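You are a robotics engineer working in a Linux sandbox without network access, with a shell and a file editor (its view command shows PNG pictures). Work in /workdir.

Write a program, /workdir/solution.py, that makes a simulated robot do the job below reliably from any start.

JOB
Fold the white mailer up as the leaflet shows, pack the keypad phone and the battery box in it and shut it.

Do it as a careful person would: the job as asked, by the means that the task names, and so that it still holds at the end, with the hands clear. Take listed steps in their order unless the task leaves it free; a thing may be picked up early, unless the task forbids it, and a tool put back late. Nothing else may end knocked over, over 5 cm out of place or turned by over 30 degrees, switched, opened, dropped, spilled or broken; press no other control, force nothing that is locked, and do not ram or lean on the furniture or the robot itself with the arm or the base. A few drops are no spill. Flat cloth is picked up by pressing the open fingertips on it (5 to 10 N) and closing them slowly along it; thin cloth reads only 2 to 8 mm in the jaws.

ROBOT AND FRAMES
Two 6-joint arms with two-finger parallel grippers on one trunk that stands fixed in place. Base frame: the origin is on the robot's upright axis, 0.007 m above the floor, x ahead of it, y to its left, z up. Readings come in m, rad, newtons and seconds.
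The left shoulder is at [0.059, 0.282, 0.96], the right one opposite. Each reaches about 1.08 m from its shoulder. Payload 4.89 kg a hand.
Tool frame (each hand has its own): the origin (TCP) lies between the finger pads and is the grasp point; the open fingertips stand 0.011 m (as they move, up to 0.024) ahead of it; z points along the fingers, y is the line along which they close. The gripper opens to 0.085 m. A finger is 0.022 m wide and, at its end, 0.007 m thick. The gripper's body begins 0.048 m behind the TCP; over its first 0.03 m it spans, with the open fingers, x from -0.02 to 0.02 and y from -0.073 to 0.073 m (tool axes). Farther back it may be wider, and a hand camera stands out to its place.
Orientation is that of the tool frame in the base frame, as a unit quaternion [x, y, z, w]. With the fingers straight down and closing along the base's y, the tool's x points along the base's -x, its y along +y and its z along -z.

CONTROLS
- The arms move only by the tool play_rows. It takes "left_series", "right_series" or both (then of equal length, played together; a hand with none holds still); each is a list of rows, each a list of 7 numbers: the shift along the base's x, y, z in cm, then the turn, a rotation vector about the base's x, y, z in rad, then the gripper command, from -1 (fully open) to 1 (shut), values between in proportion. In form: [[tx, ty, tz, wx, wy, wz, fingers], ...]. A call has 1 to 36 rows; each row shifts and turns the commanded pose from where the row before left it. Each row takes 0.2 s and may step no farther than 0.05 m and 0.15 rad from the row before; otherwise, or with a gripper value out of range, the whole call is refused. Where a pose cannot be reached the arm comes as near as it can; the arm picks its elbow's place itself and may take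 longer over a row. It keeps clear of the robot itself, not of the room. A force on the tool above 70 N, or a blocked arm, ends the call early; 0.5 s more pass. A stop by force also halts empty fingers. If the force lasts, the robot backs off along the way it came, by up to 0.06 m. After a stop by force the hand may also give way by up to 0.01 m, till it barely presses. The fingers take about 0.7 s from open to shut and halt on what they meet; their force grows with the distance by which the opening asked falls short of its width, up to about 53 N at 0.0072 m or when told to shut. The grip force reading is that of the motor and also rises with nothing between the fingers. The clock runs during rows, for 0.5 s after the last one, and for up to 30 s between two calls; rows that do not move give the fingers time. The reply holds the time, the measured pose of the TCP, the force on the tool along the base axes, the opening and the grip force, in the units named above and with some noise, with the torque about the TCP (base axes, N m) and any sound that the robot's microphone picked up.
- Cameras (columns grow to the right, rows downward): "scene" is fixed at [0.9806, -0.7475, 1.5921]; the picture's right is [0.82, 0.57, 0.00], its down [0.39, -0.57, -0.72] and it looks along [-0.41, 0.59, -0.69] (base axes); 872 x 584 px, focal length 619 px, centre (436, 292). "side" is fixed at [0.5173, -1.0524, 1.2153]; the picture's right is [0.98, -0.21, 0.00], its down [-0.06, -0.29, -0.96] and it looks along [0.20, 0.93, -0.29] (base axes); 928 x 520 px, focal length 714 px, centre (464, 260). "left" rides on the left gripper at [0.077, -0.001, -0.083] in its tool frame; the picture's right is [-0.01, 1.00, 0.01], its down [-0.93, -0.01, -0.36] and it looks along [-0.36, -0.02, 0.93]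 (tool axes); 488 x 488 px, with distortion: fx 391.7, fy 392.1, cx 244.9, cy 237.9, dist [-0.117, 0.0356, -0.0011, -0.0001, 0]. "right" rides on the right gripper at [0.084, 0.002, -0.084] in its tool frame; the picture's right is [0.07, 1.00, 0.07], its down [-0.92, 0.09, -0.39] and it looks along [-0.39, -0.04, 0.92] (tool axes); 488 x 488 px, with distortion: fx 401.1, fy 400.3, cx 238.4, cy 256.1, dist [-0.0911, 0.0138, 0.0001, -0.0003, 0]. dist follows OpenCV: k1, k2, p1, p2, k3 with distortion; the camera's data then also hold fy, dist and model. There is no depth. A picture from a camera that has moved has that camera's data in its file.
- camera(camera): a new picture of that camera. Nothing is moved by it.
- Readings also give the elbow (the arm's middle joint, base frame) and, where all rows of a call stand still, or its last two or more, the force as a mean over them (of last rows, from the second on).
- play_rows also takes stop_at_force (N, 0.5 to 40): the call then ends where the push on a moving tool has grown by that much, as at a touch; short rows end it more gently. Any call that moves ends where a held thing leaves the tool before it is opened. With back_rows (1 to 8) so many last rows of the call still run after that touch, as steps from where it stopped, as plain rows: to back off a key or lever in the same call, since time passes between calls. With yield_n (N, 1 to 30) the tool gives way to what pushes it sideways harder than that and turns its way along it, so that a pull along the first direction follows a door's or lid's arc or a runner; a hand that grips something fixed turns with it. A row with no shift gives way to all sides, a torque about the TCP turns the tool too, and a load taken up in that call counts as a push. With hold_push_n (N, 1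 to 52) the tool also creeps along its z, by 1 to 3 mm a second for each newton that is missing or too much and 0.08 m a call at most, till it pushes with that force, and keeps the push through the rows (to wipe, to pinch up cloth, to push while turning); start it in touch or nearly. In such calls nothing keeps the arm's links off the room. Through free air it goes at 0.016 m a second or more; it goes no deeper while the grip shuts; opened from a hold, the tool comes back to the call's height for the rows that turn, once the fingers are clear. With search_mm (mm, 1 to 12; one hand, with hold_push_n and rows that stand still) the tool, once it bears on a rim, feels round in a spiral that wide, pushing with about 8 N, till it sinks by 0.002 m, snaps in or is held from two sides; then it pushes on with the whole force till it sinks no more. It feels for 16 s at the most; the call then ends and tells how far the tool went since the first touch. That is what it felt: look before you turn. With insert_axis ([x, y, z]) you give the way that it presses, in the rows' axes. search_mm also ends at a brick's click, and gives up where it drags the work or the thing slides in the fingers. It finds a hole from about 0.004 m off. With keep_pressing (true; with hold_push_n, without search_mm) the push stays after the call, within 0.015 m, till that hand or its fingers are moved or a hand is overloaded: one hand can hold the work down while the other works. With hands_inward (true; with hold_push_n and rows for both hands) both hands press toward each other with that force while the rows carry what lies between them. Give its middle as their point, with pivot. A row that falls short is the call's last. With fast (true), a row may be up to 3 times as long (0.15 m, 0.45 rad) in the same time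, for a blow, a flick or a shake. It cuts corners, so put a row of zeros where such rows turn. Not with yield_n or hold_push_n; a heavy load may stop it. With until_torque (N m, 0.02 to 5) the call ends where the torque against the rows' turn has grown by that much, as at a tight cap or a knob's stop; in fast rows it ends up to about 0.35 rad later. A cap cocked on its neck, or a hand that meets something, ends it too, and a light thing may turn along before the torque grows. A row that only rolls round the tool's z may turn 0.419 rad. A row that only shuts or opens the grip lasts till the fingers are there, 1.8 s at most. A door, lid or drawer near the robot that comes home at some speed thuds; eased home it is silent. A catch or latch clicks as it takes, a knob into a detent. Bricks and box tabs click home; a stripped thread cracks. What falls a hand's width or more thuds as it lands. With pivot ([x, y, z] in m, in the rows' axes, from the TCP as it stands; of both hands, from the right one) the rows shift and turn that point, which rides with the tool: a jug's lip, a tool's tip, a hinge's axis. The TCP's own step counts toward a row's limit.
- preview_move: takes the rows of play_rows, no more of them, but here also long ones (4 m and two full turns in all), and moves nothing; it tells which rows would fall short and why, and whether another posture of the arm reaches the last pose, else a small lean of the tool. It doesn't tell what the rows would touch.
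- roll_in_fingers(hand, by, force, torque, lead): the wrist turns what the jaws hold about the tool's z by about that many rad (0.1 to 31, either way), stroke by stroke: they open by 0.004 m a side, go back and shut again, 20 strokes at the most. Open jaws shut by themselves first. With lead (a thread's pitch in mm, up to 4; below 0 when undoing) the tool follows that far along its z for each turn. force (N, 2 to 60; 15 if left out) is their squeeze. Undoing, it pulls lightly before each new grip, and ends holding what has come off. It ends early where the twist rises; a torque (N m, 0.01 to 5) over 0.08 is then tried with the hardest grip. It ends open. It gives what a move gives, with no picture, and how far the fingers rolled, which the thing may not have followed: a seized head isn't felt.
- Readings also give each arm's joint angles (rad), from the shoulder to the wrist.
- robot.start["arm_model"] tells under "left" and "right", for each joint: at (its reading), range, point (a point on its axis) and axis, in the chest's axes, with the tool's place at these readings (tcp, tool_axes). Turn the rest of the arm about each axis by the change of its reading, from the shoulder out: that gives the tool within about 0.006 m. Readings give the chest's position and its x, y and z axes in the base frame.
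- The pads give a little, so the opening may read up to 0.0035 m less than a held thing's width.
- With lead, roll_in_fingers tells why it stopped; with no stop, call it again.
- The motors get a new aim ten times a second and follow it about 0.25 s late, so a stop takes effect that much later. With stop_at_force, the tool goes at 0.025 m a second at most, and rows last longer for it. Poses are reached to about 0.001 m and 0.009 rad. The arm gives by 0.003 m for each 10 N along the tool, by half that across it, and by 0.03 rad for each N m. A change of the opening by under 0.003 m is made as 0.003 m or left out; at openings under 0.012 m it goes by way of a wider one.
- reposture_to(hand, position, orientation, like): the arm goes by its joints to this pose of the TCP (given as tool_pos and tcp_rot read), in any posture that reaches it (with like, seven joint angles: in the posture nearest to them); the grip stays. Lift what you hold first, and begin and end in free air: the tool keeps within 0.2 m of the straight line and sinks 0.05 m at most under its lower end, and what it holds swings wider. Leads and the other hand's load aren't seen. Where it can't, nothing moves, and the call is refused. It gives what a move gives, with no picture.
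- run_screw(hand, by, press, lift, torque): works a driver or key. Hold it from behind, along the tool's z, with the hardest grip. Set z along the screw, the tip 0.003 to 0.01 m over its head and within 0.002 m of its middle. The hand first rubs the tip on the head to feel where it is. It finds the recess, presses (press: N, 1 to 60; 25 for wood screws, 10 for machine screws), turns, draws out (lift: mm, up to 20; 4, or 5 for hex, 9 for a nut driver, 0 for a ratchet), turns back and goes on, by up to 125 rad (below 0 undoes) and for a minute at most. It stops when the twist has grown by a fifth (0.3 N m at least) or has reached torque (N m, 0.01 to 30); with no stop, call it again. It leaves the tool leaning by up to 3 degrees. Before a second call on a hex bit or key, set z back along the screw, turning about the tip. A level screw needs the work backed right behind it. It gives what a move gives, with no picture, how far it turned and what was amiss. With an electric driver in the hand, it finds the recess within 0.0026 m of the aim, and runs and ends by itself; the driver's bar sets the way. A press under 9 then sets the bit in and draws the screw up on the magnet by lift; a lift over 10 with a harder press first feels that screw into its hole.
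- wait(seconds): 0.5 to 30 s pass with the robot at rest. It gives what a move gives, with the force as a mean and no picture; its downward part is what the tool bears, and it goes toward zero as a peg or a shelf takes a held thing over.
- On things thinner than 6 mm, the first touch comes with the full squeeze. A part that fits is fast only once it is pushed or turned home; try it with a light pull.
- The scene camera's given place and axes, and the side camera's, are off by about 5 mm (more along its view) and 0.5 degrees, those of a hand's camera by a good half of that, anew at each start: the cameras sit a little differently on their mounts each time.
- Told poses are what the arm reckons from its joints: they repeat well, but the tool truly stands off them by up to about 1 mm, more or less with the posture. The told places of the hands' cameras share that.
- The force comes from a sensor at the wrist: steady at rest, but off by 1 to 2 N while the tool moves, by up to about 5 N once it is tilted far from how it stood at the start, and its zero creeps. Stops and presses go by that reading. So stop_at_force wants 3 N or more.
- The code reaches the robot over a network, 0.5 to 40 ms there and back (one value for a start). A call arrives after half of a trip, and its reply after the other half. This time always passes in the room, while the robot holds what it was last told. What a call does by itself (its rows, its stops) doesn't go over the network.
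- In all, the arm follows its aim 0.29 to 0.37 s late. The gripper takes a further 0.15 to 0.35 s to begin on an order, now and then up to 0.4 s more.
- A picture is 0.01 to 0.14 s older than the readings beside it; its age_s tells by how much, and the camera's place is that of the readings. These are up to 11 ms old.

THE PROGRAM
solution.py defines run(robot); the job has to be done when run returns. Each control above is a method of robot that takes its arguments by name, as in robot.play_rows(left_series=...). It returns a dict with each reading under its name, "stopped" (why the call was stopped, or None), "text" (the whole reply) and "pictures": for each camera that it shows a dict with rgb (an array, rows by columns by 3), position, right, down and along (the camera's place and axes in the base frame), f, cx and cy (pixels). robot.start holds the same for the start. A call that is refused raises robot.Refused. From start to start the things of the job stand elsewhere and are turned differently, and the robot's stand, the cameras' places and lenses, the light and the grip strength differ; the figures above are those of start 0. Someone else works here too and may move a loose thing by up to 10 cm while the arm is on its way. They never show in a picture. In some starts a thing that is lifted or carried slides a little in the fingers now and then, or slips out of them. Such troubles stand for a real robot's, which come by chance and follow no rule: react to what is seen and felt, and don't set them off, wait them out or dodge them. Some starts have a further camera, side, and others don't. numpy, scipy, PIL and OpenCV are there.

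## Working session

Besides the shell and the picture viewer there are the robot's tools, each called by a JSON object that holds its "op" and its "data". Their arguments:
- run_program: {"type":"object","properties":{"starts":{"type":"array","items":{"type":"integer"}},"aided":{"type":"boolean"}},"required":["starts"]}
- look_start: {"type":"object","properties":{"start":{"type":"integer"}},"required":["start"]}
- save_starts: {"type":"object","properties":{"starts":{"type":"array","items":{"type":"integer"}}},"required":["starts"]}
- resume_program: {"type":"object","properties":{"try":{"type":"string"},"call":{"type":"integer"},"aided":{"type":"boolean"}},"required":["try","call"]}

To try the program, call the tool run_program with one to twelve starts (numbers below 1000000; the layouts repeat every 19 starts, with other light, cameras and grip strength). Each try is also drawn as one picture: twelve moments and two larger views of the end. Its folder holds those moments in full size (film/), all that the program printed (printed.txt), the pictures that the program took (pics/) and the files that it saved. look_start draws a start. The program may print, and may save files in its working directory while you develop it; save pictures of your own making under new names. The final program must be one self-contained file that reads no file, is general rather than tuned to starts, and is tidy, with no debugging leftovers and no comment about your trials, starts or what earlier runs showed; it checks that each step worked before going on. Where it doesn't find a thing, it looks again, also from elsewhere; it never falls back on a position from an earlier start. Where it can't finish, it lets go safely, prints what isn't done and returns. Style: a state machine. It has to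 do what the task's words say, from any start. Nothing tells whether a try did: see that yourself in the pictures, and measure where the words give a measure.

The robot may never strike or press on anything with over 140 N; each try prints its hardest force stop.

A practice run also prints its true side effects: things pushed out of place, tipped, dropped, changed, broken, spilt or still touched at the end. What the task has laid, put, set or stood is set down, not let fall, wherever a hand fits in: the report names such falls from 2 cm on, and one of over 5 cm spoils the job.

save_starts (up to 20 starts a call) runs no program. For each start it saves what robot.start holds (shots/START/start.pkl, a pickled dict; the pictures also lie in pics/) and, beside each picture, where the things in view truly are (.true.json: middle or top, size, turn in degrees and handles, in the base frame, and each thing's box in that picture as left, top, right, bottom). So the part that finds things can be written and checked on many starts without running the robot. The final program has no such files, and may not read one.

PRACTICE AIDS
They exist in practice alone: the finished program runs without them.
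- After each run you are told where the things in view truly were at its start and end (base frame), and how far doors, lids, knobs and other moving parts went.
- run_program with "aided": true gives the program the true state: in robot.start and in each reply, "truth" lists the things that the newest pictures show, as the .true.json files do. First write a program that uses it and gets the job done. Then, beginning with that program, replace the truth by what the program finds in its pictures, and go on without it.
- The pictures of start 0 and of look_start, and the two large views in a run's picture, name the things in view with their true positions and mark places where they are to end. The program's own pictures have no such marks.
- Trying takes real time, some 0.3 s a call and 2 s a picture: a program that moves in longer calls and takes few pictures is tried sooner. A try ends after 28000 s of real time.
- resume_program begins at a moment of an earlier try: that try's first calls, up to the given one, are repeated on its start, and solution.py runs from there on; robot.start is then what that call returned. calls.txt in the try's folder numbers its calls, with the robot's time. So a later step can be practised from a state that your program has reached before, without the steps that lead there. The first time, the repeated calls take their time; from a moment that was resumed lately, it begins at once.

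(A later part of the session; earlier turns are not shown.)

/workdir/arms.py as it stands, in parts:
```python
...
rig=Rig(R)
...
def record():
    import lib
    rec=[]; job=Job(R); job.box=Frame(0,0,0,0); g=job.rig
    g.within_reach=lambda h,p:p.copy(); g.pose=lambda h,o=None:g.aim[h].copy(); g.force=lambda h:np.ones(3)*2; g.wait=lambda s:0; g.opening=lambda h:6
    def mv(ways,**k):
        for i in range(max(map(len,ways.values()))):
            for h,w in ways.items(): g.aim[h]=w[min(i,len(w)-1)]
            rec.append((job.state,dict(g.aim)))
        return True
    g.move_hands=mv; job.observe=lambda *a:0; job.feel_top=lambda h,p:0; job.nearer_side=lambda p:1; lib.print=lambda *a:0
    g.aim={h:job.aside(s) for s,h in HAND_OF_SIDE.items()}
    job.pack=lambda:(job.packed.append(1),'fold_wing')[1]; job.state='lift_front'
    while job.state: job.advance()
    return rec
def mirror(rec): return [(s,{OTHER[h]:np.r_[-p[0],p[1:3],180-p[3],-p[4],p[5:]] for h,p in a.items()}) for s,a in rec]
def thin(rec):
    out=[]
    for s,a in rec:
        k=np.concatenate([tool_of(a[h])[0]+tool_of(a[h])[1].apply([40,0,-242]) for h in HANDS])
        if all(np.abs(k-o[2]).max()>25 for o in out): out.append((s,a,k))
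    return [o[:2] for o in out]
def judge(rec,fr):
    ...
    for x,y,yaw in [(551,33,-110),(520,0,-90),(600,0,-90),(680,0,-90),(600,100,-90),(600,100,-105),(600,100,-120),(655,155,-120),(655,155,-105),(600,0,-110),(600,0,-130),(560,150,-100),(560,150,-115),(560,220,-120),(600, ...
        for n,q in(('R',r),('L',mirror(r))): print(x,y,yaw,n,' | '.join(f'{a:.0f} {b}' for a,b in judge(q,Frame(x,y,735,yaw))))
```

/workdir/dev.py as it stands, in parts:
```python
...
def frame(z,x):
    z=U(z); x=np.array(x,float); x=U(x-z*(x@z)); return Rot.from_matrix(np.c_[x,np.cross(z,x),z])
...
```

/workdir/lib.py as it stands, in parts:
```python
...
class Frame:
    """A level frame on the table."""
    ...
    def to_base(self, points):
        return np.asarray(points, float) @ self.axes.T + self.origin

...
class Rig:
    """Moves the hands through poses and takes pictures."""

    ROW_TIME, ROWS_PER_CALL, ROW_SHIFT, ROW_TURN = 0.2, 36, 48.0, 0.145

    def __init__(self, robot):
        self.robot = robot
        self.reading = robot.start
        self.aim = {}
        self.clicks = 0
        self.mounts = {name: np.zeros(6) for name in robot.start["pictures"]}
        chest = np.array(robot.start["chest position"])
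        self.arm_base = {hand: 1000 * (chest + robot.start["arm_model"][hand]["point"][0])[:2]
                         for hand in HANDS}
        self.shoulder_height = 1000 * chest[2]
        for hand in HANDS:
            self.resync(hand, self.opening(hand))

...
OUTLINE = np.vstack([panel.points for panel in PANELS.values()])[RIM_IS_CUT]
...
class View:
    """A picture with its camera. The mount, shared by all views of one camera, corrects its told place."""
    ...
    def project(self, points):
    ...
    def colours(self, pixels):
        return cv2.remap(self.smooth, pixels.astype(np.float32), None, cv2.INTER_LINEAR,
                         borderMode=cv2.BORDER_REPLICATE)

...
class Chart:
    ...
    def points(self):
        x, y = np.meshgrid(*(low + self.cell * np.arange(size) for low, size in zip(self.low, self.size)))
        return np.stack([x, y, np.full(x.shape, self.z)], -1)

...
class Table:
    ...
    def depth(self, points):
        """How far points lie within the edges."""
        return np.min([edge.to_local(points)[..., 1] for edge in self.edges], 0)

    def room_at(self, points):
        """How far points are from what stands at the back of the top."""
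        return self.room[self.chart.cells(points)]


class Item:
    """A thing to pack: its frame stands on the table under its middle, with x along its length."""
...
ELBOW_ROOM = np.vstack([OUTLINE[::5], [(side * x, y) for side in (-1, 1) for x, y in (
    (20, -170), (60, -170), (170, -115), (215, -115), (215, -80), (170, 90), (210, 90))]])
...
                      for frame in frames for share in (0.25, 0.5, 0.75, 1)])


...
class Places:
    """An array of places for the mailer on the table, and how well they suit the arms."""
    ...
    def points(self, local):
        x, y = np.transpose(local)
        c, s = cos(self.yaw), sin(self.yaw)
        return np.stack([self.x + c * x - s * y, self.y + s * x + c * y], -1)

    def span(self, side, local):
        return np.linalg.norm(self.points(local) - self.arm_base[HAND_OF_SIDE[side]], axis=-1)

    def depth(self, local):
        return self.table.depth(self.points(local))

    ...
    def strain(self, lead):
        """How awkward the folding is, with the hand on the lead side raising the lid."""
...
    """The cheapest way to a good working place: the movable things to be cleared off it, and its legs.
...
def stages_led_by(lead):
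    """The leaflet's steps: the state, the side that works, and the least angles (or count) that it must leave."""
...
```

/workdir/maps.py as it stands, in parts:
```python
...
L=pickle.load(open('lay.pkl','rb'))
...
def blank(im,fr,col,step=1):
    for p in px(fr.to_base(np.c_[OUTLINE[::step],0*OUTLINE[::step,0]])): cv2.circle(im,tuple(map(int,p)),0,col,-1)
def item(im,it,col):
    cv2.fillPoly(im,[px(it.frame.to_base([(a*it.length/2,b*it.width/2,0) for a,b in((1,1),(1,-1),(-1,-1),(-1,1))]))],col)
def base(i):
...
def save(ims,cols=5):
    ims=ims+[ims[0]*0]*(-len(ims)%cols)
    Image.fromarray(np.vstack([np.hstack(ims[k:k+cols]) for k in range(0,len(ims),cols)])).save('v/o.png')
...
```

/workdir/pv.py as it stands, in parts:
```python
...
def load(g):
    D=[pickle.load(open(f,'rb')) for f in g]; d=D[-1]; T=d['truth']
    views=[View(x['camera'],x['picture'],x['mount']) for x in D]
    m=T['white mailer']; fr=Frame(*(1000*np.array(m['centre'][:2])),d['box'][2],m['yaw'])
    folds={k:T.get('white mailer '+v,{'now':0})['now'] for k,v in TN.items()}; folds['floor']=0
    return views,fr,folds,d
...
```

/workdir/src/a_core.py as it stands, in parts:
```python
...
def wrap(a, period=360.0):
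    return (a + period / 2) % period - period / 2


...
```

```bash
        side, hand = self.side, HAND_OF_SIDE[self.side]
        self.step_aside(-1, 1)
        self.observe()
        start = self.folds["front"] if self.folds["front"] > 4 else 0
        above = shifted(self.at_front_edge(side, 0, -6), (0, 0, 10))
        self.go(hand, *self.way_to(hand, above, 90))
        level = self.feel_top(hand, above) - 0.3 + WALL_H * sin(start)
        self.hold(-side, 0, 15, lean=25, force=42, turn=70)
        self.go(hand, shifted(above, z=level), shifted(self.at_front_edge(side, start, 5), z=level), speed=20, still=2)
        self.go(hand, *(self.at_front_edge(side, angle, 4.5) for angle in np.arange(start + 4, 69, 4)), speed=30, still=2)
        self.go(hand, shifted(self.rig.aim[hand], self.box.axes @ (0, -50, 0)), speed=70)
        self.let_go(-side)
        self.step_aside(-1, 1)
        self.folds["front"] = 30
        self.observe("front")
        return "check"

    def raise_back(self):
        """With the back wall held flat, swing the floor up by the front wall, which breaks the back crease."""
        side, hand, front = self.side, HAND_OF_SIDE[self.side], self.folds["front"]
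        self.hold(-side, 30, 92, lean=15, turn=70)
        way = [self.pushing(FRONT, side * 30, (-WALL_Y, CARD / 2) + 2 * WALL_Y * unit(angle),
                            angle + np.interp(angle, [0, 6, 66], [21, front, front + 10]), 48, 35, side * 8)
               for angle in range(0, 67, 6)]
        self.go(hand, *self.way_to(hand, shifted(way[0], self.box.axes @ (0, -32, 0)), 130))
        self.go(hand, *way, speed=100, still=10)
        self.go(hand, *way[-2:3:-1], shifted(way[4], self.box.axes @ (0, -30, 0)), speed=100)
        self.let_go(-side)
        self.step_aside(-side, clearance=130)
        self.hold_floor(side)
        self.folds["back"] = 26
        self.observe("front", "back")
        return "check"

    def fold_front(self):
        """Bend the front wall so far past upright that it springs back to upright."""
        side, hand = self.side, HAND_OF_SIDE[self.side]
        self.hold_floor(-side)
        way = [self.pushing(FRONT, side * 45, (WALL_Y, CARD / 2), angle, 50, np.interp(angle, [30, 130], [35, 10]), side * 8)
               for angle in np.linspace(21, 148, 11)]
        self.go(hand, *self.way_to(hand, shifted(way[0], self.box.axes @ (0, -32, 0)), 90))
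        self.go(hand, *way, speed=60)
        self.rig.wait(6)
        self.go(hand, *way[-2:2:-1], speed=110)
        self.step_aside(side, clearance=120)
        self.folds["front"] = 84
        self.observe("front")
        return "check"

    def fold_back(self):
        """Raise the lid by its flap, then slide down behind it and bend the back wall far past upright."""
        side, hand = self.side, HAND_OF_SIDE[self.side]

        def behind(angle, radius):
            return self.pushing(BACK, -side * 10, (WALL_Y, CARD / 2), angle, radius, 0, side * 8)

        self.hold(-side, 180, 10, lean=15)
        self.let_go(side)
        self.step_aside(side, clearance=120)
        rising = [self.under_flap(side, angle) for angle in range(10, 131, 10)]
        self.go(hand, shifted(rising[0], self.box.axes @ (side * 110, 0, 0)), rising[0])
        self.go(hand, *rising, speed=150)
        self.go(hand, behind(138, 150), behind(141, 100), behind(144, 52), behind(148, 50), speed=110)
        self.rig.wait(6)
        self.go(hand, behind(140, 52), behind(135, 170), *rising[:4:-1], speed=170)
        self.go(hand, shifted(self.rig.aim[hand], self.box.axes @ (side * 130, 0, 0)), self.aside(side), still=1)
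        self.let_go(-side)
        self.step_aside(-side)
        self.folds.update(floor=0, back=83)
        self.observe("front", "back")
        return "check"

    # ---- ears and side walls

    def fold_ears(self):
        side, hand = self.side, HAND_OF_SIDE[self.side]
        self.hold(-side, 38, -6, turn=90)
        for wall in ("back", "front"):
            way = [self.behind_ear(wall, side, angle) for angle in range(-15, 166, 15)]
            self.go(hand, *self.way_to(hand, shifted(way[0], self.box.axes @ (side * 40, 0, 3)), 75))
            self.go(hand, *way, speed=70)
            self.rig.wait(4)
            self.go(hand, *way[-2:4:-1], speed=100)
            self.go(hand, shifted(way[5], self.box.axes @ (side * 60, 0, 30)))
            self.folds[wall + " ear", side] = 93
        self.let_go(-side)
        self.step_aside(-1, 1)
        self.observe("front", "back", ("front ear", side), ("back ear", side))
        return "check"

    def roll_side(self):
        """Raise a side's panels, roll the inner wall over the ears, and press its tabs into their slots."""
        rig, side = self.rig, self.side
        hand, helper = HAND_OF_SIDE[side], HAND_OF_SIDE[-side]
        first = not self.is_rolled(-side)
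        self.grip_front(-side)
        if first:
            self.square_back_wall(side)

        # Tipping the box back by its front wall lets the finger under the flat panels.
        way = [self.behind_side(side, angle) for angle in np.linspace(13, 169, 18)]
        grip = rig.aim[helper]
        self.go_both({hand: self.way_to(hand, shifted(way[0], self.box.axes @ (0, -35, 0)), 75),
                      helper: [self.pitched(grip, WALL_Y, 0, -angle) for angle in range(3, 16, 3)]})
        self.go(hand, way[0], speed=60)
        self.go(helper, grip, speed=40)
        self.go(hand, *way, speed=100)

        self.go(hand, self.astride_side(side, -10, 6), speed=25, still=2)
        way = [self.astride_side(side, angle, 4 * (angle < 20)) for angle in (10, 30, 50, 65, 75, 83, 90)]
        pinch = shifted(way[-1], opening=6)
        rig.clicks = 0
        self.press_on(hand, *way[:3], speed=30)
        for pose in way[3:-1]:
            self.press_on(hand, pose, speed=30)
        self.press_on(hand, pinch, speed=30, still=2)
        if rig.opening(hand) > 12:
            raise Trouble("the inner wall did not come down")

        # The palm presses on the wall's top while the fingers keep the inner wall over the slots.
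        self.press_on(hand, shifted(pinch, z=self.box.origin[2] - 10), speed=20, still=2)
        self.folds.update({(panel, side): 90.0 for panel in ("outer", "top", "inner")}, front=89, back=88)
        self.release(-side)
        if not rig.clicks:
            self.step_aside(-side)
            self.square_back_wall(-side)
            self.step_aside(-side)
        if first and rig.clicks:
            self.bend_lid_back(-side)
        self.press_on(hand, shifted(pinch, z=self.box.origin[2] + 11), speed=60)
        self.release(side, lift=70)
        self.step_aside(-1, 1)
        self.observe("lid", ("outer", side))
        return "check"

    # ---- packing

    def pack(self):
        """Lay the next thing lengthwise in the middle of the box."""
        name = next(name for name in ITEM_LENGTHS if name not in self.packed)
        side, _, lean = grasp = self.choose_grasp(self.locate(name))
        hand = HAND_OF_SIDE[side]
        if abs(lean) > 6 and self.visits["pack"] <= self.visits["recover"] + 1:
            self.shift_item(name, covered(BOX_ROOM, [self.box]))
            return "pack"
        self.step_aside(-side, clearance=240)
        self.pick(name, grasp)

        def at(x, y, z):
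            return self.box.pose((x, y - 2.5, z), FRONT + side * 90, opening=self.rig.aim[hand][6])

        way = self.way_in(side, self.items[name])
        self.observe()
        self.go(hand, *(at(*point, CARRY_LIFT + 4) for point in way), at(*way[-1], 85), at(0, 0, 85), at(0, 0, 50), speed=150)
        self.set_down(hand, 19)
        self.step_aside(side)
        self.observe("lid")
        return "check"

    # ---- the lid

    def fold_wing(self):
        """While the other hand steadies the lid, bend a wing so far in that it springs back to square."""
        side, hand = self.side, HAND_OF_SIDE[self.side]
        self.grip_flap(-side, 63)
        way = [self.behind_wing(side, angle, self.folds["lid"]) for angle in range(-15, 166, 15)]
        self.go(hand, *(shifted(way[0], self.box.axes @ (side * x, 12, 0)) for x in (70, 0)), still=1)
        self.go(hand, *way, speed=65)
        self.rig.wait(4)
        self.go(hand, *way[-2:4:-1], speed=100)
        self.go(hand, shifted(way[5], self.box.axes @ (side * 60, 0, 0)), self.aside(side))
        self.release_flap(-side, 63)
        self.folds["wing", side] = 93
        self.observe("lid", ("wing", side))
        return "check"

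    def fold_flap(self):
        """Pinch the flap and turn it against the lid, which leans back meanwhile."""
        side, hand = self.side, HAND_OF_SIDE[self.side]
        self.hold_rim(-side)
        self.grip_flap(side, 44)
        for angles in np.linspace((self.folds["lid"], self.folds["flap"]), (-48, 96), 4)[1:]:
            self.press_on(hand, self.astride_flap(side, 44, 0, *angles), speed=40)
        self.rig.wait(5)
        self.press_on(hand, *(self.astride_flap(side, 44, 0, *angles) for angles in ((-30, 70), (-15, 54))), speed=60)
        self.release_flap(side, 44)
        self.folds.update(lid=-20, flap=54)
        self.observe("lid", "flap")
        return "check"

    def tuck_flap(self):
        """Bring the lid down between two fingers, the front one curling the flap in behind the front wall."""
        side, hand = self.side, HAND_OF_SIDE[self.side]
        self.hold_rim(-side)
        way = [self.astride_lid(side, lid, flap, -8, widest=0)
               for lid, flap in np.linspace((self.folds["lid"], self.folds["flap"]), (10, 63), 4)]
        self.go(hand, *self.way_to(hand, shifted(way[0], self.box.axes @ (0, 14, 0)), 235))
        self.go(hand, *way, speed=50)
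        self.go(hand, self.astride_lid(side, 10, 63, -8, 30), speed=25, still=1)
        for lid, flap, lean, slack in ((20, 68, -5, 20), (30, 78, 0, 10), (38, 92, 5, 3), (43, 108, 9, 0),
                                       (48, 123, 13, 0), (58, 124, 19, 0), (68, 120, 24, 0)):
            self.press_on(hand, self.astride_lid(side, lid, flap, lean, slack), speed=25)
        self.press_on(hand, self.on_lid(side, 70, 64, 70, 20), speed=25)
        self.press_on(hand, *(self.on_lid(side, lid, 64, 70, 0.6 * (90 - lid) - 3) for lid in (75, 82, 89)), speed=30)
        self.go(hand, shifted(self.rig.aim[hand], (0, 0, 70)), speed=80)
        self.let_go(-side)
        self.step_aside(-1, 1)
        self.folds.update(lid=88, flap=90)
        self.observe("lid", "flap")
        return "check"

    def press_lid(self):
        side, hand = self.side, HAND_OF_SIDE[self.side]
        home = self.on_lid(side, 90, 92, 0, 0)
        self.go(hand, *self.way_to(hand, shifted(home, (0, 0, 30)), 130), still=1)
        self.go(hand, shifted(home, (0, 0, -8)), speed=30)
        self.rig.wait(3)
        self.step_aside(side)
        self.folds["lid"] = 91
        self.observe("lid")
        return "check"


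def run(robot):
    job = Job(robot)
    while job.state:
        job.advance()
E
cat > /tmp/e.py <<'E'
from ed import *
sub('g','''    def hold_rim(self''','''    def hold_floor(self, side):
        """Press the floor panel flat against the weight of the lid, unless that hand does so already."""
        if side not in self.pressing:
            self.hold(side, 40, 18, clearance=140)
            self.folds["floor"] = 0

    def hold_rim(self''')
sub('g','''    # ---- carrying things''','''    def bend_lid_back(self, side):
        """Bend the lid so that it stays leaning back, out of the packing hand's way."""
        hand = HAND_OF_SIDE[side]
        way = [self.before_lid(side, angle) for angle in range(-12, 49, 12)]
        self.go(hand, shifted(way[0], self.box.axes @ (0, -40, 0)), still=2)
        self.go(hand, *way, speed=90, still=10)
        self.go(hand, *way[::-1], self.aside(side), speed=160)
        self.folds["lid"] = -20

    # ---- carrying things''')
sub('h','        self.legs = []\n','        self.legs = []\n        self.in_the_way = []\n')
sub('e','def plan_slide(blank, table, items, arm_base):','def plan_slide(blank, table, items, movable, arm_base):')
sub('e','itertools.combinations(items, count) for count in range(len(items) + 1)','itertools.combinations(movable, count) for count in range(len(movable) + 1)')
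sub('e','the names of the things to be cleared','the movable things to be cleared')
sub('e','''

def distance_to_segment''','''BOX_ROOM = np.array([(x, y) for x in range(-120, 121, 30) for y in range(-70, 141, 30)])


def covered(room, frames):
    """Points all over the table's area that a room round the mailer covers at these frames."""
    return np.vstack([frame.origin[:2] + share * room @ frame.axes[:2, :2].T
                      for frame in frames for share in (0.25, 0.5, 0.75, 1)])


def distance_to_segment''')
put('e','''
def free_spot(item, others, taken, table, arm_base, side):
    """The nearest place for a thing that a side's hand carries: in easy reach, and off the others and the taken points."""
    steps = np.arange(-450, 451, 15)
    dx, dy, turn = (axis.ravel() for axis in np.meshgrid(steps, steps, (-70, -35, 0, 35, 70)))
    x, y, z = item.frame.origin
    places = Places(x + dx, y + dy, item.frame.yaw + turn, table, arm_base)
    rim = places.points([(a * item.length / 2, b * item.width / 2) for a in (-1, 0, 1) for b in (-1, 1)])
    span, other_span = (places.span(arm, [(0, 0)]) for arm in (side, -side))
    near, far = UPRIGHT_REACH[0], UPRIGHT_REACH[1] - 20
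    farthest = max(far, np.hypot(*((x, y) - arm_base[HAND_OF_SIDE[side]])))
    cost = (shortfall(cKDTree(taken).query(rim)[0], 40) + sum(shortfall(other.distance(rim), 45) for other in others)
            + shortfall(table.room_at(rim), 70) + shortfall(table.depth(rim), 35)
            + shortfall(span, near) + shortfall(-span, -farthest) + shortfall(-np.minimum(span, other_span), -far))
    best = np.argmin(4 * cost + np.hypot(dx, dy) + np.abs(turn))
    return Frame(x + dx[best], y + dy[best], z, item.frame.yaw + turn[best])
''')
s=open('/workdir/src/z_dev.py').read()
s=s.replace("    for k,v in dict(packed=[]).items(): job.__dict__.setdefault(k,v)\n","")
s=s.replace("def load_job(spy):","""    obs=Bench.observe; note=Bench.note_items; fm=follow_mailer; ps=plan_slide; last={}
    def fm2(*a):
        t=time.process_time(); r=fm(*a); last.update(s=r[2],t=time.process_time()-t); return r
    def ps2(*a):
        r=ps(*a); g=r[1][-1][1][-1] if r[1] else a[0]
        print('> plan',a[0].origin,round(wrap(a[0].yaw)),r[0],[('d' if c is None else 'c')+str(len(fr)) for c,fr in r[1]],g.origin[:2].round(),round(wrap(g.yaw))); return r
    globals().update(follow_mailer=fm2,plan_slide=ps2)
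    def obs2(job,*free):
        try: return obs(job,*free)
        finally:
            spy=job.rig.robot; out=f"> obs sup {last['s']:.2f} {last['t']:.1f}s"
            if 'white mailer' in spy.T:
                tf=spy.true_frame(); out+=f" err {tf.to_local(job.box.origin)} {wrap(job.box.yaw-tf.yaw):.1f}"
            for k in free:
                if k in job.folds:
                    t=spy.T.get('white mailer '+TN.get(k,''),{}).get('now'); out+=f" {SHORT.get(TN.get(k),k)}={job.folds[k]:.0f}"+('' if t is None else f"/{t:.0f}"+'!!'*(abs(t-job.folds[k])>8))
                    if 'trust' in CONF and t is not None and abs(t-job.folds[k])>8: job.folds[k]=t
            print(out,*job.packed)
    def note2(job,views):
        r=note(job,views); out='  items'
        for n in r:
            it=job.items[n]; t=job.rig.robot.T.get({'phone':'keypad phone'}.get(n,n)); out+=f" {n[:5]} {it.frame.origin[:2].round()} {it.length:.0f}x{it.width:.0f}"
            if t: out+=f" err {it.frame.to_local(1000*np.array(t['centre'])).round()} {wrap(it.frame.yaw-t['yaw'],90):.0f}"
        print(out); return r
    Bench.observe=obs2; Bench.note_items=note2
TN={'front':'front wall','back':'back wall','lid':'lid','flap':'tuck flap'}
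for _s,_n in((-1,'left'),(1,'right')):
    for _k,_v in(('front ear','front ear'),('back ear','back ear'),('outer','outer wall'),('top','wall top'),('inner','inner wall'),('wing','lid wing')): TN[_k,_s]=_n+' '+_v
def load_job(spy):""")
s=s.replace("print('==',job.state);","print('==',job.state,spy.n);")
s=s.replace("in('move','move_hands','go','go_both','both')","in('move','move_hands','go','go_both','both','press_on')")
s=s.replace("in('Rig','Frame','View','Chart','Table','Item')","in('Rig','Frame','View','Chart','Table','Item','Stage')")
open('/workdir/src/z_dev.py','w').write(s)
E
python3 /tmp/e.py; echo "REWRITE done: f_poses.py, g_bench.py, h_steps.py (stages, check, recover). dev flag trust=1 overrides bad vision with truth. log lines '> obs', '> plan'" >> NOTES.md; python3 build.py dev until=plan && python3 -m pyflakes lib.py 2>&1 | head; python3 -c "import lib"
```

```text
python3.13: No module named pyflakes
```

{"op": "run_program", "data": {"starts": [3,5,16,4], "aided": true}}

```text
start 3: the program ran to its end; ended at 26 s after 17 calls; force stops 0; side effects: none; picture: runs/046_start3/film.png
truly, at the start (base frame, m): white mailer middle [0.553, -0.416, 0.745], turned 114.0 degrees; keypad phone middle [0.547, -0.746, 0.752], turned -49.0 degrees; white mailer inside top [0.55, -0.418, 0.747], turned 114.0 degrees; battery box middle [0.386, -0.04, 0.753], turned -178.0 degrees; white mailer right inner wall middle [0.478, -0.244, 0.745], turned to 0.0 degrees (shut 90.0, open 0.0); white mailer right front ear middle [0.583, -0.279, 0.745], turned to -0.0 degrees (shut 90.0, open 0.0); white mailer right wall top middle [0.491, -0.273, 0.745], turned to 0.0 degrees (shut 90.0, open 0.0); light switch rocker middle [0.945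, -0.063, 1.196], turned to 7.0 degrees (shut -7.0, open 7.0); white mailer right outer wall middle [0.504, -0.303, 0.745], turned to -0.0 degrees (shut 90.0, open 0.0)
truly, at the end (base frame, m): white mailer middle [0.553, -0.416, 0.745], turned 114.0 degrees; keypad phone middle [0.547, -0.746, 0.752], turned -49.0 degrees; white mailer inside top [0.55, -0.418, 0.747], turned 114.0 degrees; battery box middle [0.386, -0.04, 0.753], turned -178.0 degrees; white mailer left lid wing middle [0.443, -0.577, 0.745], turned to 0.0 degrees (shut 90.0, open 0.0); white mailer left back ear middle [0.523, -0.553, 0.745], turned to 0.0 degrees (shut 90.0, open 0.0); white mailer lid middle [0.402, -0.482, 0.745], turned to -0.0 degrees (shut 90.0, open 0.0); white mailer left wall top middle [0.616, -0.559, 0.745], turned to 0.0 degrees (shut 90.0, open 0.0); white mailer left inner wall middle [0.629, -0.588, 0.745], turned to 0.0 degrees (shut 90.0, open 0.0); white mailer left outer wall middle [0.602, -0.529, 0.745], turned to -0.0 degrees (shut 90.0, open 0.0); white mailer tuck flap middle [0.33, -0.514, 0.745], turned to -0.0 degrees (shut 90.0, open 0.0); white mailer back wall middle [0.477, -0.45, 0.745], turned to -0.0 degrees (shut 90.0, open 0.0); white mailer left front ear middle [0.674, -0.487, 0.745], turned to -0.0 degrees (shut 90.0, open 0.0)
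truly, parts that move: white mailer right inner wall turns from 90 (shut) to 0 (open) degrees: 0 at the start, 0 to 0 on the way, 0 at the end; white mailer right front ear turns from 90 (shut) to 0 (open) degrees: -0 at the start, -0 to -0 on the way, -0 at the end; white mailer right wall top turns from 90 (shut) to 0 (open) degrees: 0 at the start, 0 to 0 on the way, 0 at the end; light switch rocker turns from -7 (shut) to 7 (open) degrees: 7 at the start, 7 to 7 on the way, 7 at the end; white mailer right outer wall turns from 90 (shut) to 0 (open) degrees: -0 at the start, -0 to -0 on the way, -0 at the end; white mailer right lid wing turns from 90 (shut) to 0 (open) degrees: 0 at the start, 0 to 0 on the way, 0 at the end; white mailer lid turns from 90 (shut) to 0 (open) degrees: -0 at the start, -0 to -0 on the way, -0 at the end; white mailer tuck flap turns from 90 (shut) to 0 (open) degrees: -0 at the start, -0 to -0 on the way, -0 at the end

start 5: the program ran to its end; ended at 28 s after 17 calls; force stops 0; side effects: none; picture: runs/046_start5/film.png
truly, at the start (base frame, m): white mailer middle [0.593, -0.541, 0.732], turned 132.0 degrees; keypad phone middle [0.706, -0.107, 0.739], turned 97.0 degrees; white mailer inside top [0.59, -0.544, 0.733], turned 132.0 degrees; battery box middle [0.815, -0.754, 0.74], turned 47.0 degrees; white mailer back wall middle [0.531, -0.597, 0.732], turned to -0.0 degrees (shut 90.0, open 0.0); white mailer lid middle [0.471, -0.652, 0.732], turned to -0.0 degrees (shut 90.0, open 0.0); white mailer right back ear middle [0.456, -0.512, 0.732], turned to 0.0 degrees (shut 90.0, open 0.0); white mailer right lid wing middle [0.401, -0.576, 0.732], turned to 0.0 degrees (shut 90.0, open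 0.0); white mailer left back ear middle [0.609, -0.68, 0.732], turned to 0.0 degrees (shut 90.0, open 0.0); white mailer left lid wing middle [0.54, -0.729, 0.732], turned to 0.0 degrees (shut 90.0, open 0.0); white mailer right outer wall middle [0.51, -0.45, 0.732], turned to -0.0 degrees (shut 90.0, open 0.0); white mailer tuck flap middle [0.413, -0.705, 0.732], turned to -0.0 degrees (shut 90.0, open 0.0); white mailer left outer wall middle [0.676, -0.632, 0.732], turned to -0.0 degrees (shut 90.0, open 0.0); white mailer right wall top middle [0.488, -0.426, 0.732], turned to 0.0 degrees (shut 90.0, open 0.0); white mailer front wall middle [0.654, -0.485, 0.732], turned to 0.0 degrees (shut 90.0, open 0.0); white mailer left wall top middle [0.698, -0.656, 0.732], turned to 0.0 degrees (shut 90.0, open 0.0)
truly, at the end (base frame, m): white mailer middle [0.593, -0.541, 0.732], turned 132.0 degrees; keypad phone middle [0.706, -0.107, 0.739], turned 97.0 degrees; white mailer inside top [0.59, -0.544, 0.733], turned 132.0 degrees; battery box middle [0.815, -0.754, 0.74], turned 47.0 degrees; white mailer left back ear middle [0.609, -0.68, 0.732], turned to 0.0 degrees (shut 90.0, open 0.0); white mailer left lid wing middle [0.54, -0.729, 0.732], turned to 0.0 degrees (shut 90.0, open 0.0); white mailer left wall top middle [0.698, -0.656, 0.732], turned to 0.0 degrees (shut 90.0, open 0.0); white mailer left outer wall middle [0.676, -0.632, 0.732], turned to -0.0 degrees (shut 90.0, open 0.0); white mailer left inner wall middle [0.72, -0.68, 0.732], turned to 0.0 degrees (shut 90.0, open 0.0); white mailer lid middle [0.471, -0.652, 0.732], turned to -0.0 degrees (shut 90.0, open 0.0); white mailer back wall middle [0.531, -0.597, 0.732], turned to -0.0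 degrees (shut 90.0, open 0.0); white mailer tuck flap middle [0.413, -0.705, 0.732], turned to -0.0 degrees (shut 90.0, open 0.0); white mailer left front ear middle [0.73, -0.569, 0.732], turned to -0.0 degrees (shut 90.0, open 0.0); white mailer right lid wing middle [0.401, -0.576, 0.732], turned to 0.0 degrees (shut 90.0, open 0.0); white mailer front wall middle [0.654, -0.485, 0.732], turned to 0.0 degrees (shut 90.0, open 0.0)
truly, parts that move: white mailer back wall turns from 90 (shut) to 0 (open) degrees: -0 at the start, -0 to -0 on the way, -0 at the end; white mailer lid turns from 90 (shut) to 0 (open) degrees: -0 at the start, -0 to -0 on the way, -0 at the end; white mailer right back ear turns from 90 (shut) to 0 (open) degrees: 0 at the start, 0 to 0 on the way, 0 at the end; white mailer right lid wing turns from 90 (shut) to 0 (open) degrees: 0 at the start, 0 to 0 on the way, 0 at the end; white mailer left back ear turns from 90 (shut) to 0 (open) degrees: 0 at the start, 0 to 0 on the way, 0 at the end; white mailer left lid wing turns from 90 (shut) to 0 (open) degrees: 0 at the start, 0 to 0 on the way, 0 at the end; white mailer right outer wall turns from 90 (shut) to 0 (open) degrees: -0 at the start, -0 to -0 on the way, -0 at the end; white mailer tuck flap turns from 90 (shut) to 0 (open) degrees: -0 at the start, -0 to -0 on the way, -0 at the end

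start 16: the program ran to its end; ended at 27 s after 17 calls; force stops 0; side effects: none; picture: runs/046_start16/film.png
truly, at the start (base frame, m): white mailer middle [0.648, 0.277, 0.751], turned -80.0 degrees; keypad phone middle [0.948, 0.108, 0.758], turned -10.0 degrees; white mailer inside top [0.652, 0.278, 0.753], turned -80.0 degrees; battery box middle [0.376, 0.281, 0.759], turned 179.0 degrees; white mailer left front ear middle [0.546, 0.374, 0.751], turned to -0.0 degrees (shut 90.0, open 0.0); white mailer left inner wall middle [0.614, 0.462, 0.751], turned to 0.0 degrees (shut 90.0, open 0.0); white mailer left wall top middle [0.619, 0.431, 0.751], turned to 0.0 degrees (shut 90.0, open 0.0); white mailer left outer wall middle [0.625, 0.398, 0.751], turned to -0.0 degrees (shut 90.0, open 0.0); white mailer front wall middle [0.566, 0.262, 0.751], turned to 0.0 degrees (shut 90.0, open 0.0); white mailer right front ear middle [0.587, 0.151, 0.751], turned to -0.0 degrees (shut 90.0, open 0.0); white mailer left back ear middle [0.708, 0.404, 0.751], turned to 0.0 degrees (shut 90.0, open 0.0); white mailer right inner wall middle [0.682, 0.092, 0.751], turned to 0.0 degrees (shut 90.0, open 0.0); white mailer right wall top middle [0.676, 0.124, 0.751], turned to 0.0 degrees (shut 90.0, open 0.0); white mailer right outer wall middle [0.67, 0.156, 0.751], turned to -0.0 degrees (shut 90.0, open 0.0); white mailer right back ear middle [0.749, 0.181, 0.751], turned to 0.0 degrees (shut 90.0, open 0.0); white mailer back wall middle [0.73, 0.293, 0.751], turned to -0.0 degrees (shut 90.0, open 0.0)
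truly, at the end (base frame, m): white mailer middle [0.648, 0.277, 0.751], turned -80.0 degrees; keypad phone middle [0.948, 0.108, 0.758], turned -10.0 degrees; white mailer inside top [0.652, 0.278, 0.753], turned -80.0 degrees; battery box middle [0.376, 0.281, 0.759], turned 179.0 degrees; white mailer left front ear middle [0.546, 0.374, 0.751], turned to -0.0 degrees (shut 90.0, open 0.0); white mailer right inner wall middle [0.682, 0.092, 0.751], turned to 0.0 degrees (shut 90.0, open 0.0); white mailer left inner wall middle [0.614, 0.462, 0.751], turned to 0.0 degrees (shut 90.0, open 0.0); white mailer front wall middle [0.566, 0.262, 0.751], turned to 0.0 degrees (shut 90.0, open 0.0); white mailer left wall top middle [0.619, 0.431, 0.751], turned to 0.0 degrees (shut 90.0, open 0.0); white mailer right wall top middle [0.676, 0.124, 0.751], turned to 0.0 degrees (shut 90.0, open 0.0); white mailer left outer wall middle [0.625, 0.398, 0.751], turned to -0.0 degrees (shut 90.0, open 0.0); white mailer right front ear middle [0.587, 0.151, 0.751], turned to -0.0 degrees (shut 90.0, open 0.0); white mailer right outer wall middle [0.67, 0.156, 0.751], turned to -0.0 degrees (shut 90.0, open 0.0)
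truly, parts that move: white mailer left front ear turns from 90 (shut) to 0 (open) degrees: -0 at the start, -0 to -0 on the way, -0 at the end; white mailer left inner wall turns from 90 (shut) to 0 (open) degrees: 0 at the start, 0 to 0 on the way, 0 at the end; white mailer left wall top turns from 90 (shut) to 0 (open) degrees: 0 at the start, 0 to 0 on the way, 0 at the end; white mailer left outer wall turns from 90 (shut) to 0 (open) degrees: -0 at the start, -0 to -0 on the way, -0 at the end; white mailer front wall turns from 90 (shut) to 0 (open) degrees: 0 at the start, 0 to 0 on the way, 0 at the end; white mailer right front ear turns from 90 (shut) to 0 (open) degrees: -0 at the start, -0 to -0 on the way, -0 at the end; white mailer left back ear turns from 90 (shut) to 0 (open) degrees: 0 at the start, 0 to 0 on the way, 0 at the end; white mailer right inner wall turns from 90 (shut) to 0 (open) degrees: 0 at the start, 0 to 0 on the way, 0 at the end

start 4: the program ran to its end; ended at 28 s after 17 calls; force stops 0; side effects: none; picture: runs/046_start4/film.png
truly, at the start (base frame, m): white mailer middle [0.637, 0.159, 0.737], turned -18.0 degrees; keypad phone middle [0.981, 0.038, 0.744], turned -55.0 degrees; white mailer inside top [0.639, 0.163, 0.739], turned -18.0 degrees; battery box middle [0.431, 0.506, 0.744], turned 133.0 degrees; light switch rocker middle [0.703, 0.748, 1.188], turned to 7.0 degrees (shut -7.0, open 7.0); white mailer front wall middle [0.612, 0.08, 0.737], turned to 0.0 degrees (shut 90.0, open 0.0); white mailer left front ear middle [0.504, 0.115, 0.737], turned to -0.0 degrees (shut 90.0, open 0.0); white mailer right front ear middle [0.721, 0.046, 0.737], turned to -0.0 degrees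 (shut 90.0, open 0.0); white mailer left lid wing middle [0.589, 0.349, 0.737], turned to 0.0 degrees (shut 90.0, open 0.0); white mailer tuck flap middle [0.711, 0.391, 0.737], turned to -0.0 degrees (shut 90.0, open 0.0); white mailer left outer wall middle [0.52, 0.196, 0.737], turned to -0.0 degrees (shut 90.0, open 0.0); white mailer lid middle [0.688, 0.317, 0.737], turned to -0.0 degrees (shut 90.0, open 0.0); white mailer right outer wall middle [0.755, 0.122, 0.737], turned to -0.0 degrees (shut 90.0, open 0.0); white mailer left wall top middle [0.489, 0.206, 0.737], turned to 0.0 degrees (shut 90.0, open 0.0); white mailer left back ear middle [0.554, 0.272, 0.737], turned to 0.0 degrees (shut 90.0, open 0.0); leaflet middle [0.915, 0.456, 0.868], turned -33.0 degrees
truly, at the end (base frame, m): white mailer middle [0.637, 0.159, 0.737], turned -18.0 degrees; keypad phone middle [0.981, 0.038, 0.744], turned -55.0 degrees; white mailer inside top [0.639, 0.163, 0.739], turned -18.0 degrees; battery box middle [0.431, 0.506, 0.744], turned 133.0 degrees; white mailer front wall middle [0.612, 0.08, 0.737], turned to 0.0 degrees (shut 90.0, open 0.0); white mailer left inner wall middle [0.458, 0.216, 0.737], turned to 0.0 degrees (shut 90.0, open 0.0); white mailer right front ear middle [0.721, 0.046, 0.737], turned to -0.0 degrees (shut 90.0, open 0.0); white mailer left lid wing middle [0.589, 0.349, 0.737], turned to 0.0 degrees (shut 90.0, open 0.0); white mailer left back ear middle [0.554, 0.272, 0.737], turned to 0.0 degrees (shut 90.0, open 0.0); white mailer left wall top middle [0.489, 0.206, 0.737], turned to 0.0 degrees (shut 90.0, open 0.0); white mailer left front ear middle [0.504, 0.115, 0.737], turned to -0.0 degrees (shut 90.0, open 0.0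); white mailer left outer wall middle [0.52, 0.196, 0.737], turned to -0.0 degrees (shut 90.0, open 0.0)
truly, parts that move: light switch rocker turns from -7 (shut) to 7 (open) degrees: 7 at the start, 7 to 7 on the way, 7 at the end; white mailer front wall turns from 90 (shut) to 0 (open) degrees: 0 at the start, 0 to 0 on the way, 0 at the end; white mailer left front ear turns from 90 (shut) to 0 (open) degrees: -0 at the start, -0 to -0 on the way, -0 at the end; white mailer right front ear turns from 90 (shut) to 0 (open) degrees: -0 at the start, -0 to -0 on the way, -0 at the end; white mailer left lid wing turns from 90 (shut) to 0 (open) degrees: 0 at the start, 0 to 0 on the way, 0 at the end; white mailer tuck flap turns from 90 (shut) to 0 (open) degrees: -0 at the start, -0 to -0 on the way, -0 at the end; white mailer left outer wall turns from 90 (shut) to 0 (open) degrees: -0 at the start, -0 to -0 on the way, -0 at the end; white mailer lid turns from 90 (shut) to 0 (open) degrees: -0 at the start, -0 to -0 on the way, -0 at the end
```

```bash
cd /workdir && ./lg 4 | cut -c1-220 | grep -v ' rest '
```

```text
/workdir/runs/046_start16 s017_plan
begin 17:21:24
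== survey 0
#4 t6 look_at L(-26,-93,362) e(0,0,0) F(0,0,1) w85
#7 t12 look_at R(184,-226,362) e(0,-1,0) F(0,0,0) w85
#13 t22 look_at L(-185,-227,363) e(0,0,0) F(0,0,0) w85
#16 t27 look_at R(337,-127,362) e(0,0,0) F(0,0,-1) w85
  items phone [950. 109.] 97x32 err [-1.  1.] -0 batte [378. 286.] 80x49 err [-4.  2.] 1
real 37 17:22:02
/workdir/runs/046_start3 s017_plan
begin 17:21:24
== survey 0
#4 t6 look_at L(327,109,363) e(0,0,0) F(-1,0,0) w85
#7 t11 look_at R(85,140,363) e(1,0,0) F(0,0,0) w85
#13 t21 look_at L(463,10,363) e(0,0,0) F(-2,0,1) w85
#16 t26 look_at R(-168,168,363) e(0,0,0) F(0,-1,0) w85
  items phone [ 548. -745.] 118x45 err [-2. -0.] 0 batte [386. -39.] 92x57 err [-1.  0.] 0
real 35 17:21:58
/workdir/runs/046_start4 s017_plan
begin 17:21:24
== survey 0
#4 t7 look_at L(-152,29,363) e(0,-1,0) F(1,0,0) w85
#7 t12 look_at R(-125,-147,362) e(-1,0,-1) F(0,1,0) w85
#13 t22 look_at L(-298,105,363) e(0,0,0) F(0,0,0) w85
#16 t28 look_at R(48,-262,363) e(0,0,0) F(0,1,0) w85
  items phone [982.  37.] 116x48 err [0. 2.] 0 batte [432. 507.] 82x52 err [-2.  0.] -0
real 38 17:22:02
/workdir/runs/046_start5 s017_plan
begin 17:21:24
== survey 0
#4 t6 look_at L(474,-51,363) e(0,0,0) F(0,-1,-1) w85
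#7 t12 look_at R(149,100,363) e(0,1,0) F(0,-1,0) w85
#13 t22 look_at L(439,-212,363) e(-1,0,1) F(0,0,-1) w85
#16 t28 look_at R(-153,131,362) e(0,0,-1) F(-1,0,-1) w85
  items phone [ 707. -103.] 105x43 err [-1. -4.] 0 batte [ 819. -756.] 84x51 err [4. 2.] -2
real 38 17:22:02
```

```bash
cd /workdir && cat > t_plan.py <<'E'
from maps import *
import maps,time,glob,lib
class U(pickle.Unpickler):
    def persistent_load(s,n): return getattr(lib,n)
ims=[]
for i in sys.argv[1:] or range(19):
    if '_' in str(i):
        d=U(open(sorted(glob.glob(f'runs/{i}/s*_plan.pkl'))[0],'rb')).load(); i=int(i.split('start')[1])%19; L[i].update(box=d['box'],table=d['table'],items=d['items'])
    i=int(i); l=L[i]; im,rig=base(i); t=time.time(); items=dict(l['items'])
    cl,legs=plan_slide(l['box'],l['table'],items,list(items),rig.arm_base); t=time.time()-t
    frames=[l['box']]+[f for _,fr in legs for f in fr]; g=frames[-1]
    for f in frames[::2]: blank(im,f,(0,200,255),6)
    blank(im,g,(255,0,0))
    for n in cl:
        it=items[n]; s=free_spot(it,[v for k,v in items.items() if k!=n],covered(ELBOW_ROOM,frames),l['table'],rig.arm_base,-1 if it.frame.origin[1]>0 else 1); items[n]=Item(s,it.length,it.width); item(im,items[n],(255,0,255))
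    P=Places(*g.origin[:2],g.yaw,l['table'],rig.arm_base)
    print(i,cl,[('d' if c is None else 'c')+str(len(fr)) for c,fr in legs],g.origin[:2].round(),round(wrap(g.yaw)),'strain',[int(P.strain(s)) for s in(-1,1)],'far',[int(P.span(s,[(s*75,177)])[0]) for s in(-1,1)],'depth',int(P.depth([(93,-54),(26,-125)]).min()),f'{t:.1f}s')
    ims.append(im)
save(ims,min(5,len(ims)))
E
python3 t_plan.py 046_start3 046_start5 046_start16 046_start4; python3 - <<'E'
from PIL import Image
import numpy as np,pickle
top=np.array(Image.open('v/o.png'))
ims=[np.array(Image.fromarray(pickle.load(open(f'runs/046_start{s}/v{n}.pk','rb'))['picture']['rgb']).resize((370,370))) for s,n in((3,'014_left'),(5,'014_left'),(16,'017_right'),(16,'005_left'))]
Image.fromarray(np.vstack([top,np.hstack(ims)])).save('v/o.png')
E
```

```text
3 ('battery box',) ['c28', 'c5', 'c9'] [453. -94.] -111 strain [945, 2107] far [775, 564] depth 73 1.5s
5 ('phone',) ['d4', 'c21', 'c21', 'd5'] [ 595. -157.] -78 strain [243, 2159] far [833, 758] depth 95 1.5s
16 () ['c9'] [630. 219.] -110 strain [1509, 353] far [785, 875] depth 55 1.2s
4 () ['c6', 'c8'] [638. 158.] -108 strain [1779, 162] far [807, 854] depth 44 1.4s
```

View /workdir/v/o.png

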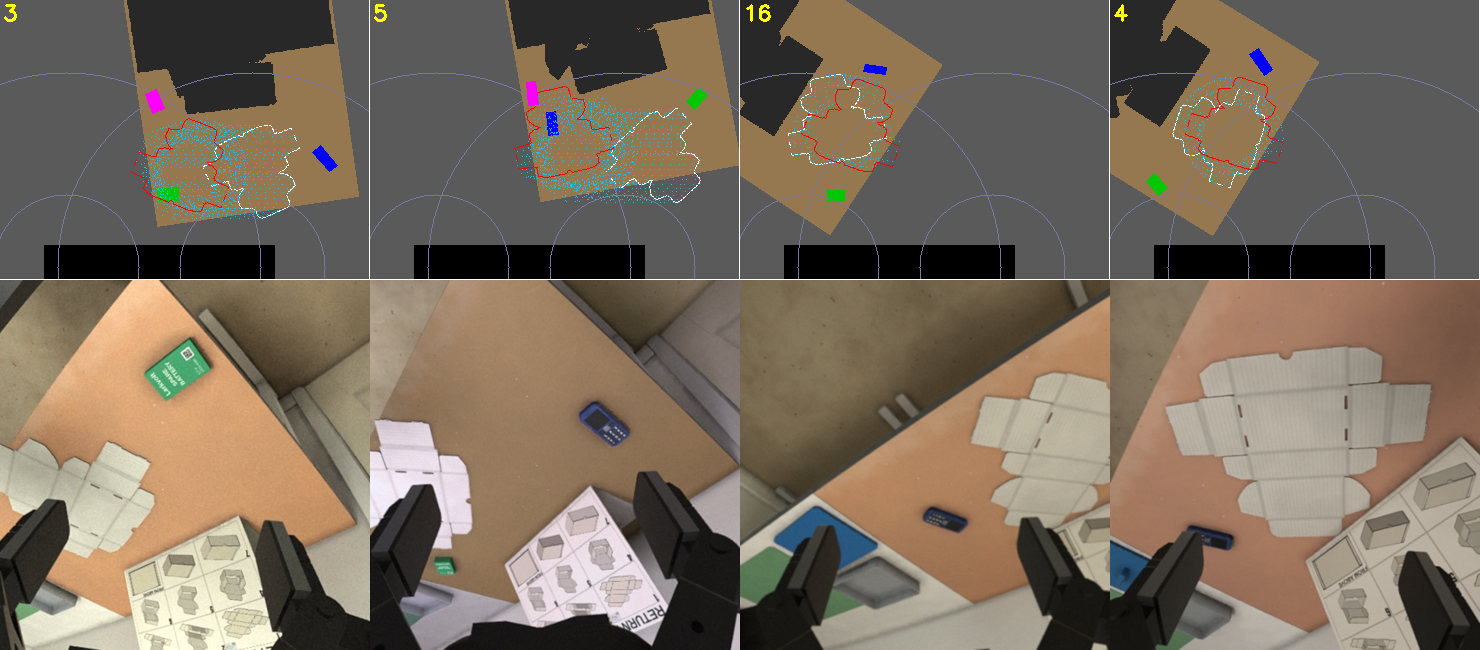

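```bash
cd /workdir && cat > t_.py <<'E'
from arms import *
import lib,glob
class U(pickle.Unpickler):
    def persistent_load(s,n): return getattr(lib,n)
d=U(open('runs/046_start3/s017_plan.pkl','rb')).load(); tb=d['table']
r=mirror(thin(record()))
for g in [(453,-94,-111),(510,-70,-80),(500,-80,-85),(490,-80,-90),(520,-85,-75),(550,-80,-70),(480,-150,-80)]:
    P=Places(*g,tb,rig.arm_base)
    print(g,int(P.strain(-1)),'room',tb.room_at(P.points(OUTLINE)).min().round(),'depth',P.depth([(-93,-54),(-93,54)]),'near',P.span(1,[(205,-254),(80,-300)]),' | '.join(f'{a:.0f} {b}' for a,b in judge(r,Frame(*g[:2],744,g[2]))))
x=pickle.load(open('runs/046_start16/v017_right.pk','rb')); v=View('right',x['picture'],x['mount']); t=x['truth']['keypad phone']; print(t['size'])
f=Frame(*1000*np.array(t['centre']),t['yaw'])
print(np.int32(v.colours(v.project(f.to_base([[(a,0,7) for a in range(-32,33,4)]])))[0]).T)
s=pickle.load(open('shots/0/start.pkl','rb')); p=s['pictures']['scene']
for u,w in((237,178),(458,113),(85,402)):
    ray=np.array(p['along'])+(u-p['cx'])/p['f']*np.array(p['right'])+(w-p['cy'])/p['f']*np.array(p['down']); print(1000*(np.array(p['position'])+ray*(0.797-p['position'][2])/ray[2]))
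E
python3 t_.py
```

```text
Traceback (most recent call last):
  File "/workdir/lib.py", line 1347, in advance
    self.state = getattr(self, self.state)()
                 ~~~~~~~~~~~~~~~~~~~~~~~~~^^
  File "/workdir/lib.py", line 1507, in lift_front
    side, hand = self.side, HAND_OF_SIDE[self.side]
                 ^^^^^^^^^
  File "/workdir/lib.py", line 1342, in side
    return self.stages[0].side
           ~~~~~~~~~~~^^^
IndexError: list index out of range

During handling of the above exception, another exception occurred:

Traceback (most recent call last):
  File "/workdir/t_.py", line 6, in <module>
    r=mirror(thin(record()))
                  ~~~~~~^^
  File "/workdir/arms.py", line 32, in record
    while job.state: job.advance()
                     ~~~~~~~~~~~^^
  File "/workdir/lib.py", line 1348, in advance
    except (Trouble, self.rig.robot.Refused) as trouble:
                     ^^^^^^^^^^^^^^^^^^^^^^
AttributeError: type object 'R' has no attribute 'Refused'
```

```bash
cd /workdir && python3 - <<'E'
s=open('arms.py').read()
s=s.replace("    start=S\n","    start=S; Refused=Trouble\n").replace("job.pack=lambda:(job.packed.append(1),'fold_wing')[1]; job.state='lift_front'","job.pack=lambda:'check'; job.packed={1,2}; job.stages=stages_led_by(1); job.state='lift_front'").replace("        return True\n    g.move","        g.clicks=2; return True\n    g.move")
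open('arms.py','w').write(s)
E
python3 t_.py
```

```text
(453, -94, -111) 952 room 21.0 depth [25.5 78.7] near [240.1 368.5] 28 roll_sider- | 58 roll_side:w2/cam | 44 fold_earsrcam | 84 fold_earsl
(510, -70, -80) 990 room 13.0 depth [26.1 23.3] near [257.4 276.3] 13 roll_sider- | 58 roll_side:w2/cam | 55 roll_siderw2 | 97 fold_flapr
(500, -80, -85) 1042 room 0.0 depth [30.  36.6] near [234.2 277. ] 21 roll_sider- | 58 roll_side:w2/cam | 51 roll_siderw2 | 93 fold_flapr
(490, -80, -90) 1149 room 0.0 depth [24.7 40.6] near [221.8 290.6] 25 roll_sider- | 58 roll_side:w2/cam | 51 roll_siderw2 | 88 fold_flapr
(520, -85, -75) 714 room 4.0 depth [47.7 35.5] near [277.  262.4] 10 fold_frontr- | 45 lift_front:tool/w2 | 54 fold_frontrw2 | 104 fold_flapr
(550, -80, -70) 489 room 0.0 depth [53.1 31.6] near [327.1 285.9] 0 fold_frontr- | 35 lift_front:tool/w2 | 55 fold_frontrw2 | 108 fold_flapr
(480, -150, -80) 2213 room 0.0 depth [100.8  98. ] near [206.8 196.2] 27 fold_frontr- | 39 raise_back:tool/upper | 50 roll_siderw2 | 108 fold_flapr
[0.045, 0.106, 0.017]
[[ 67  33  27  34  37  38  43  64  82  83  68  49  52  86 132 153 159]
 [ 53  31  33  44  46  43  47  67  84  85  70  50  47  69 100 113 116]
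 [ 50  43  54  69  68  57  55  72  86  86  74  57  52  64  82  85  84]]
[-84.5 -15.4 797. ]
[163.  532.9 797. ]
[ 197.7 -583.8  797. ]
```

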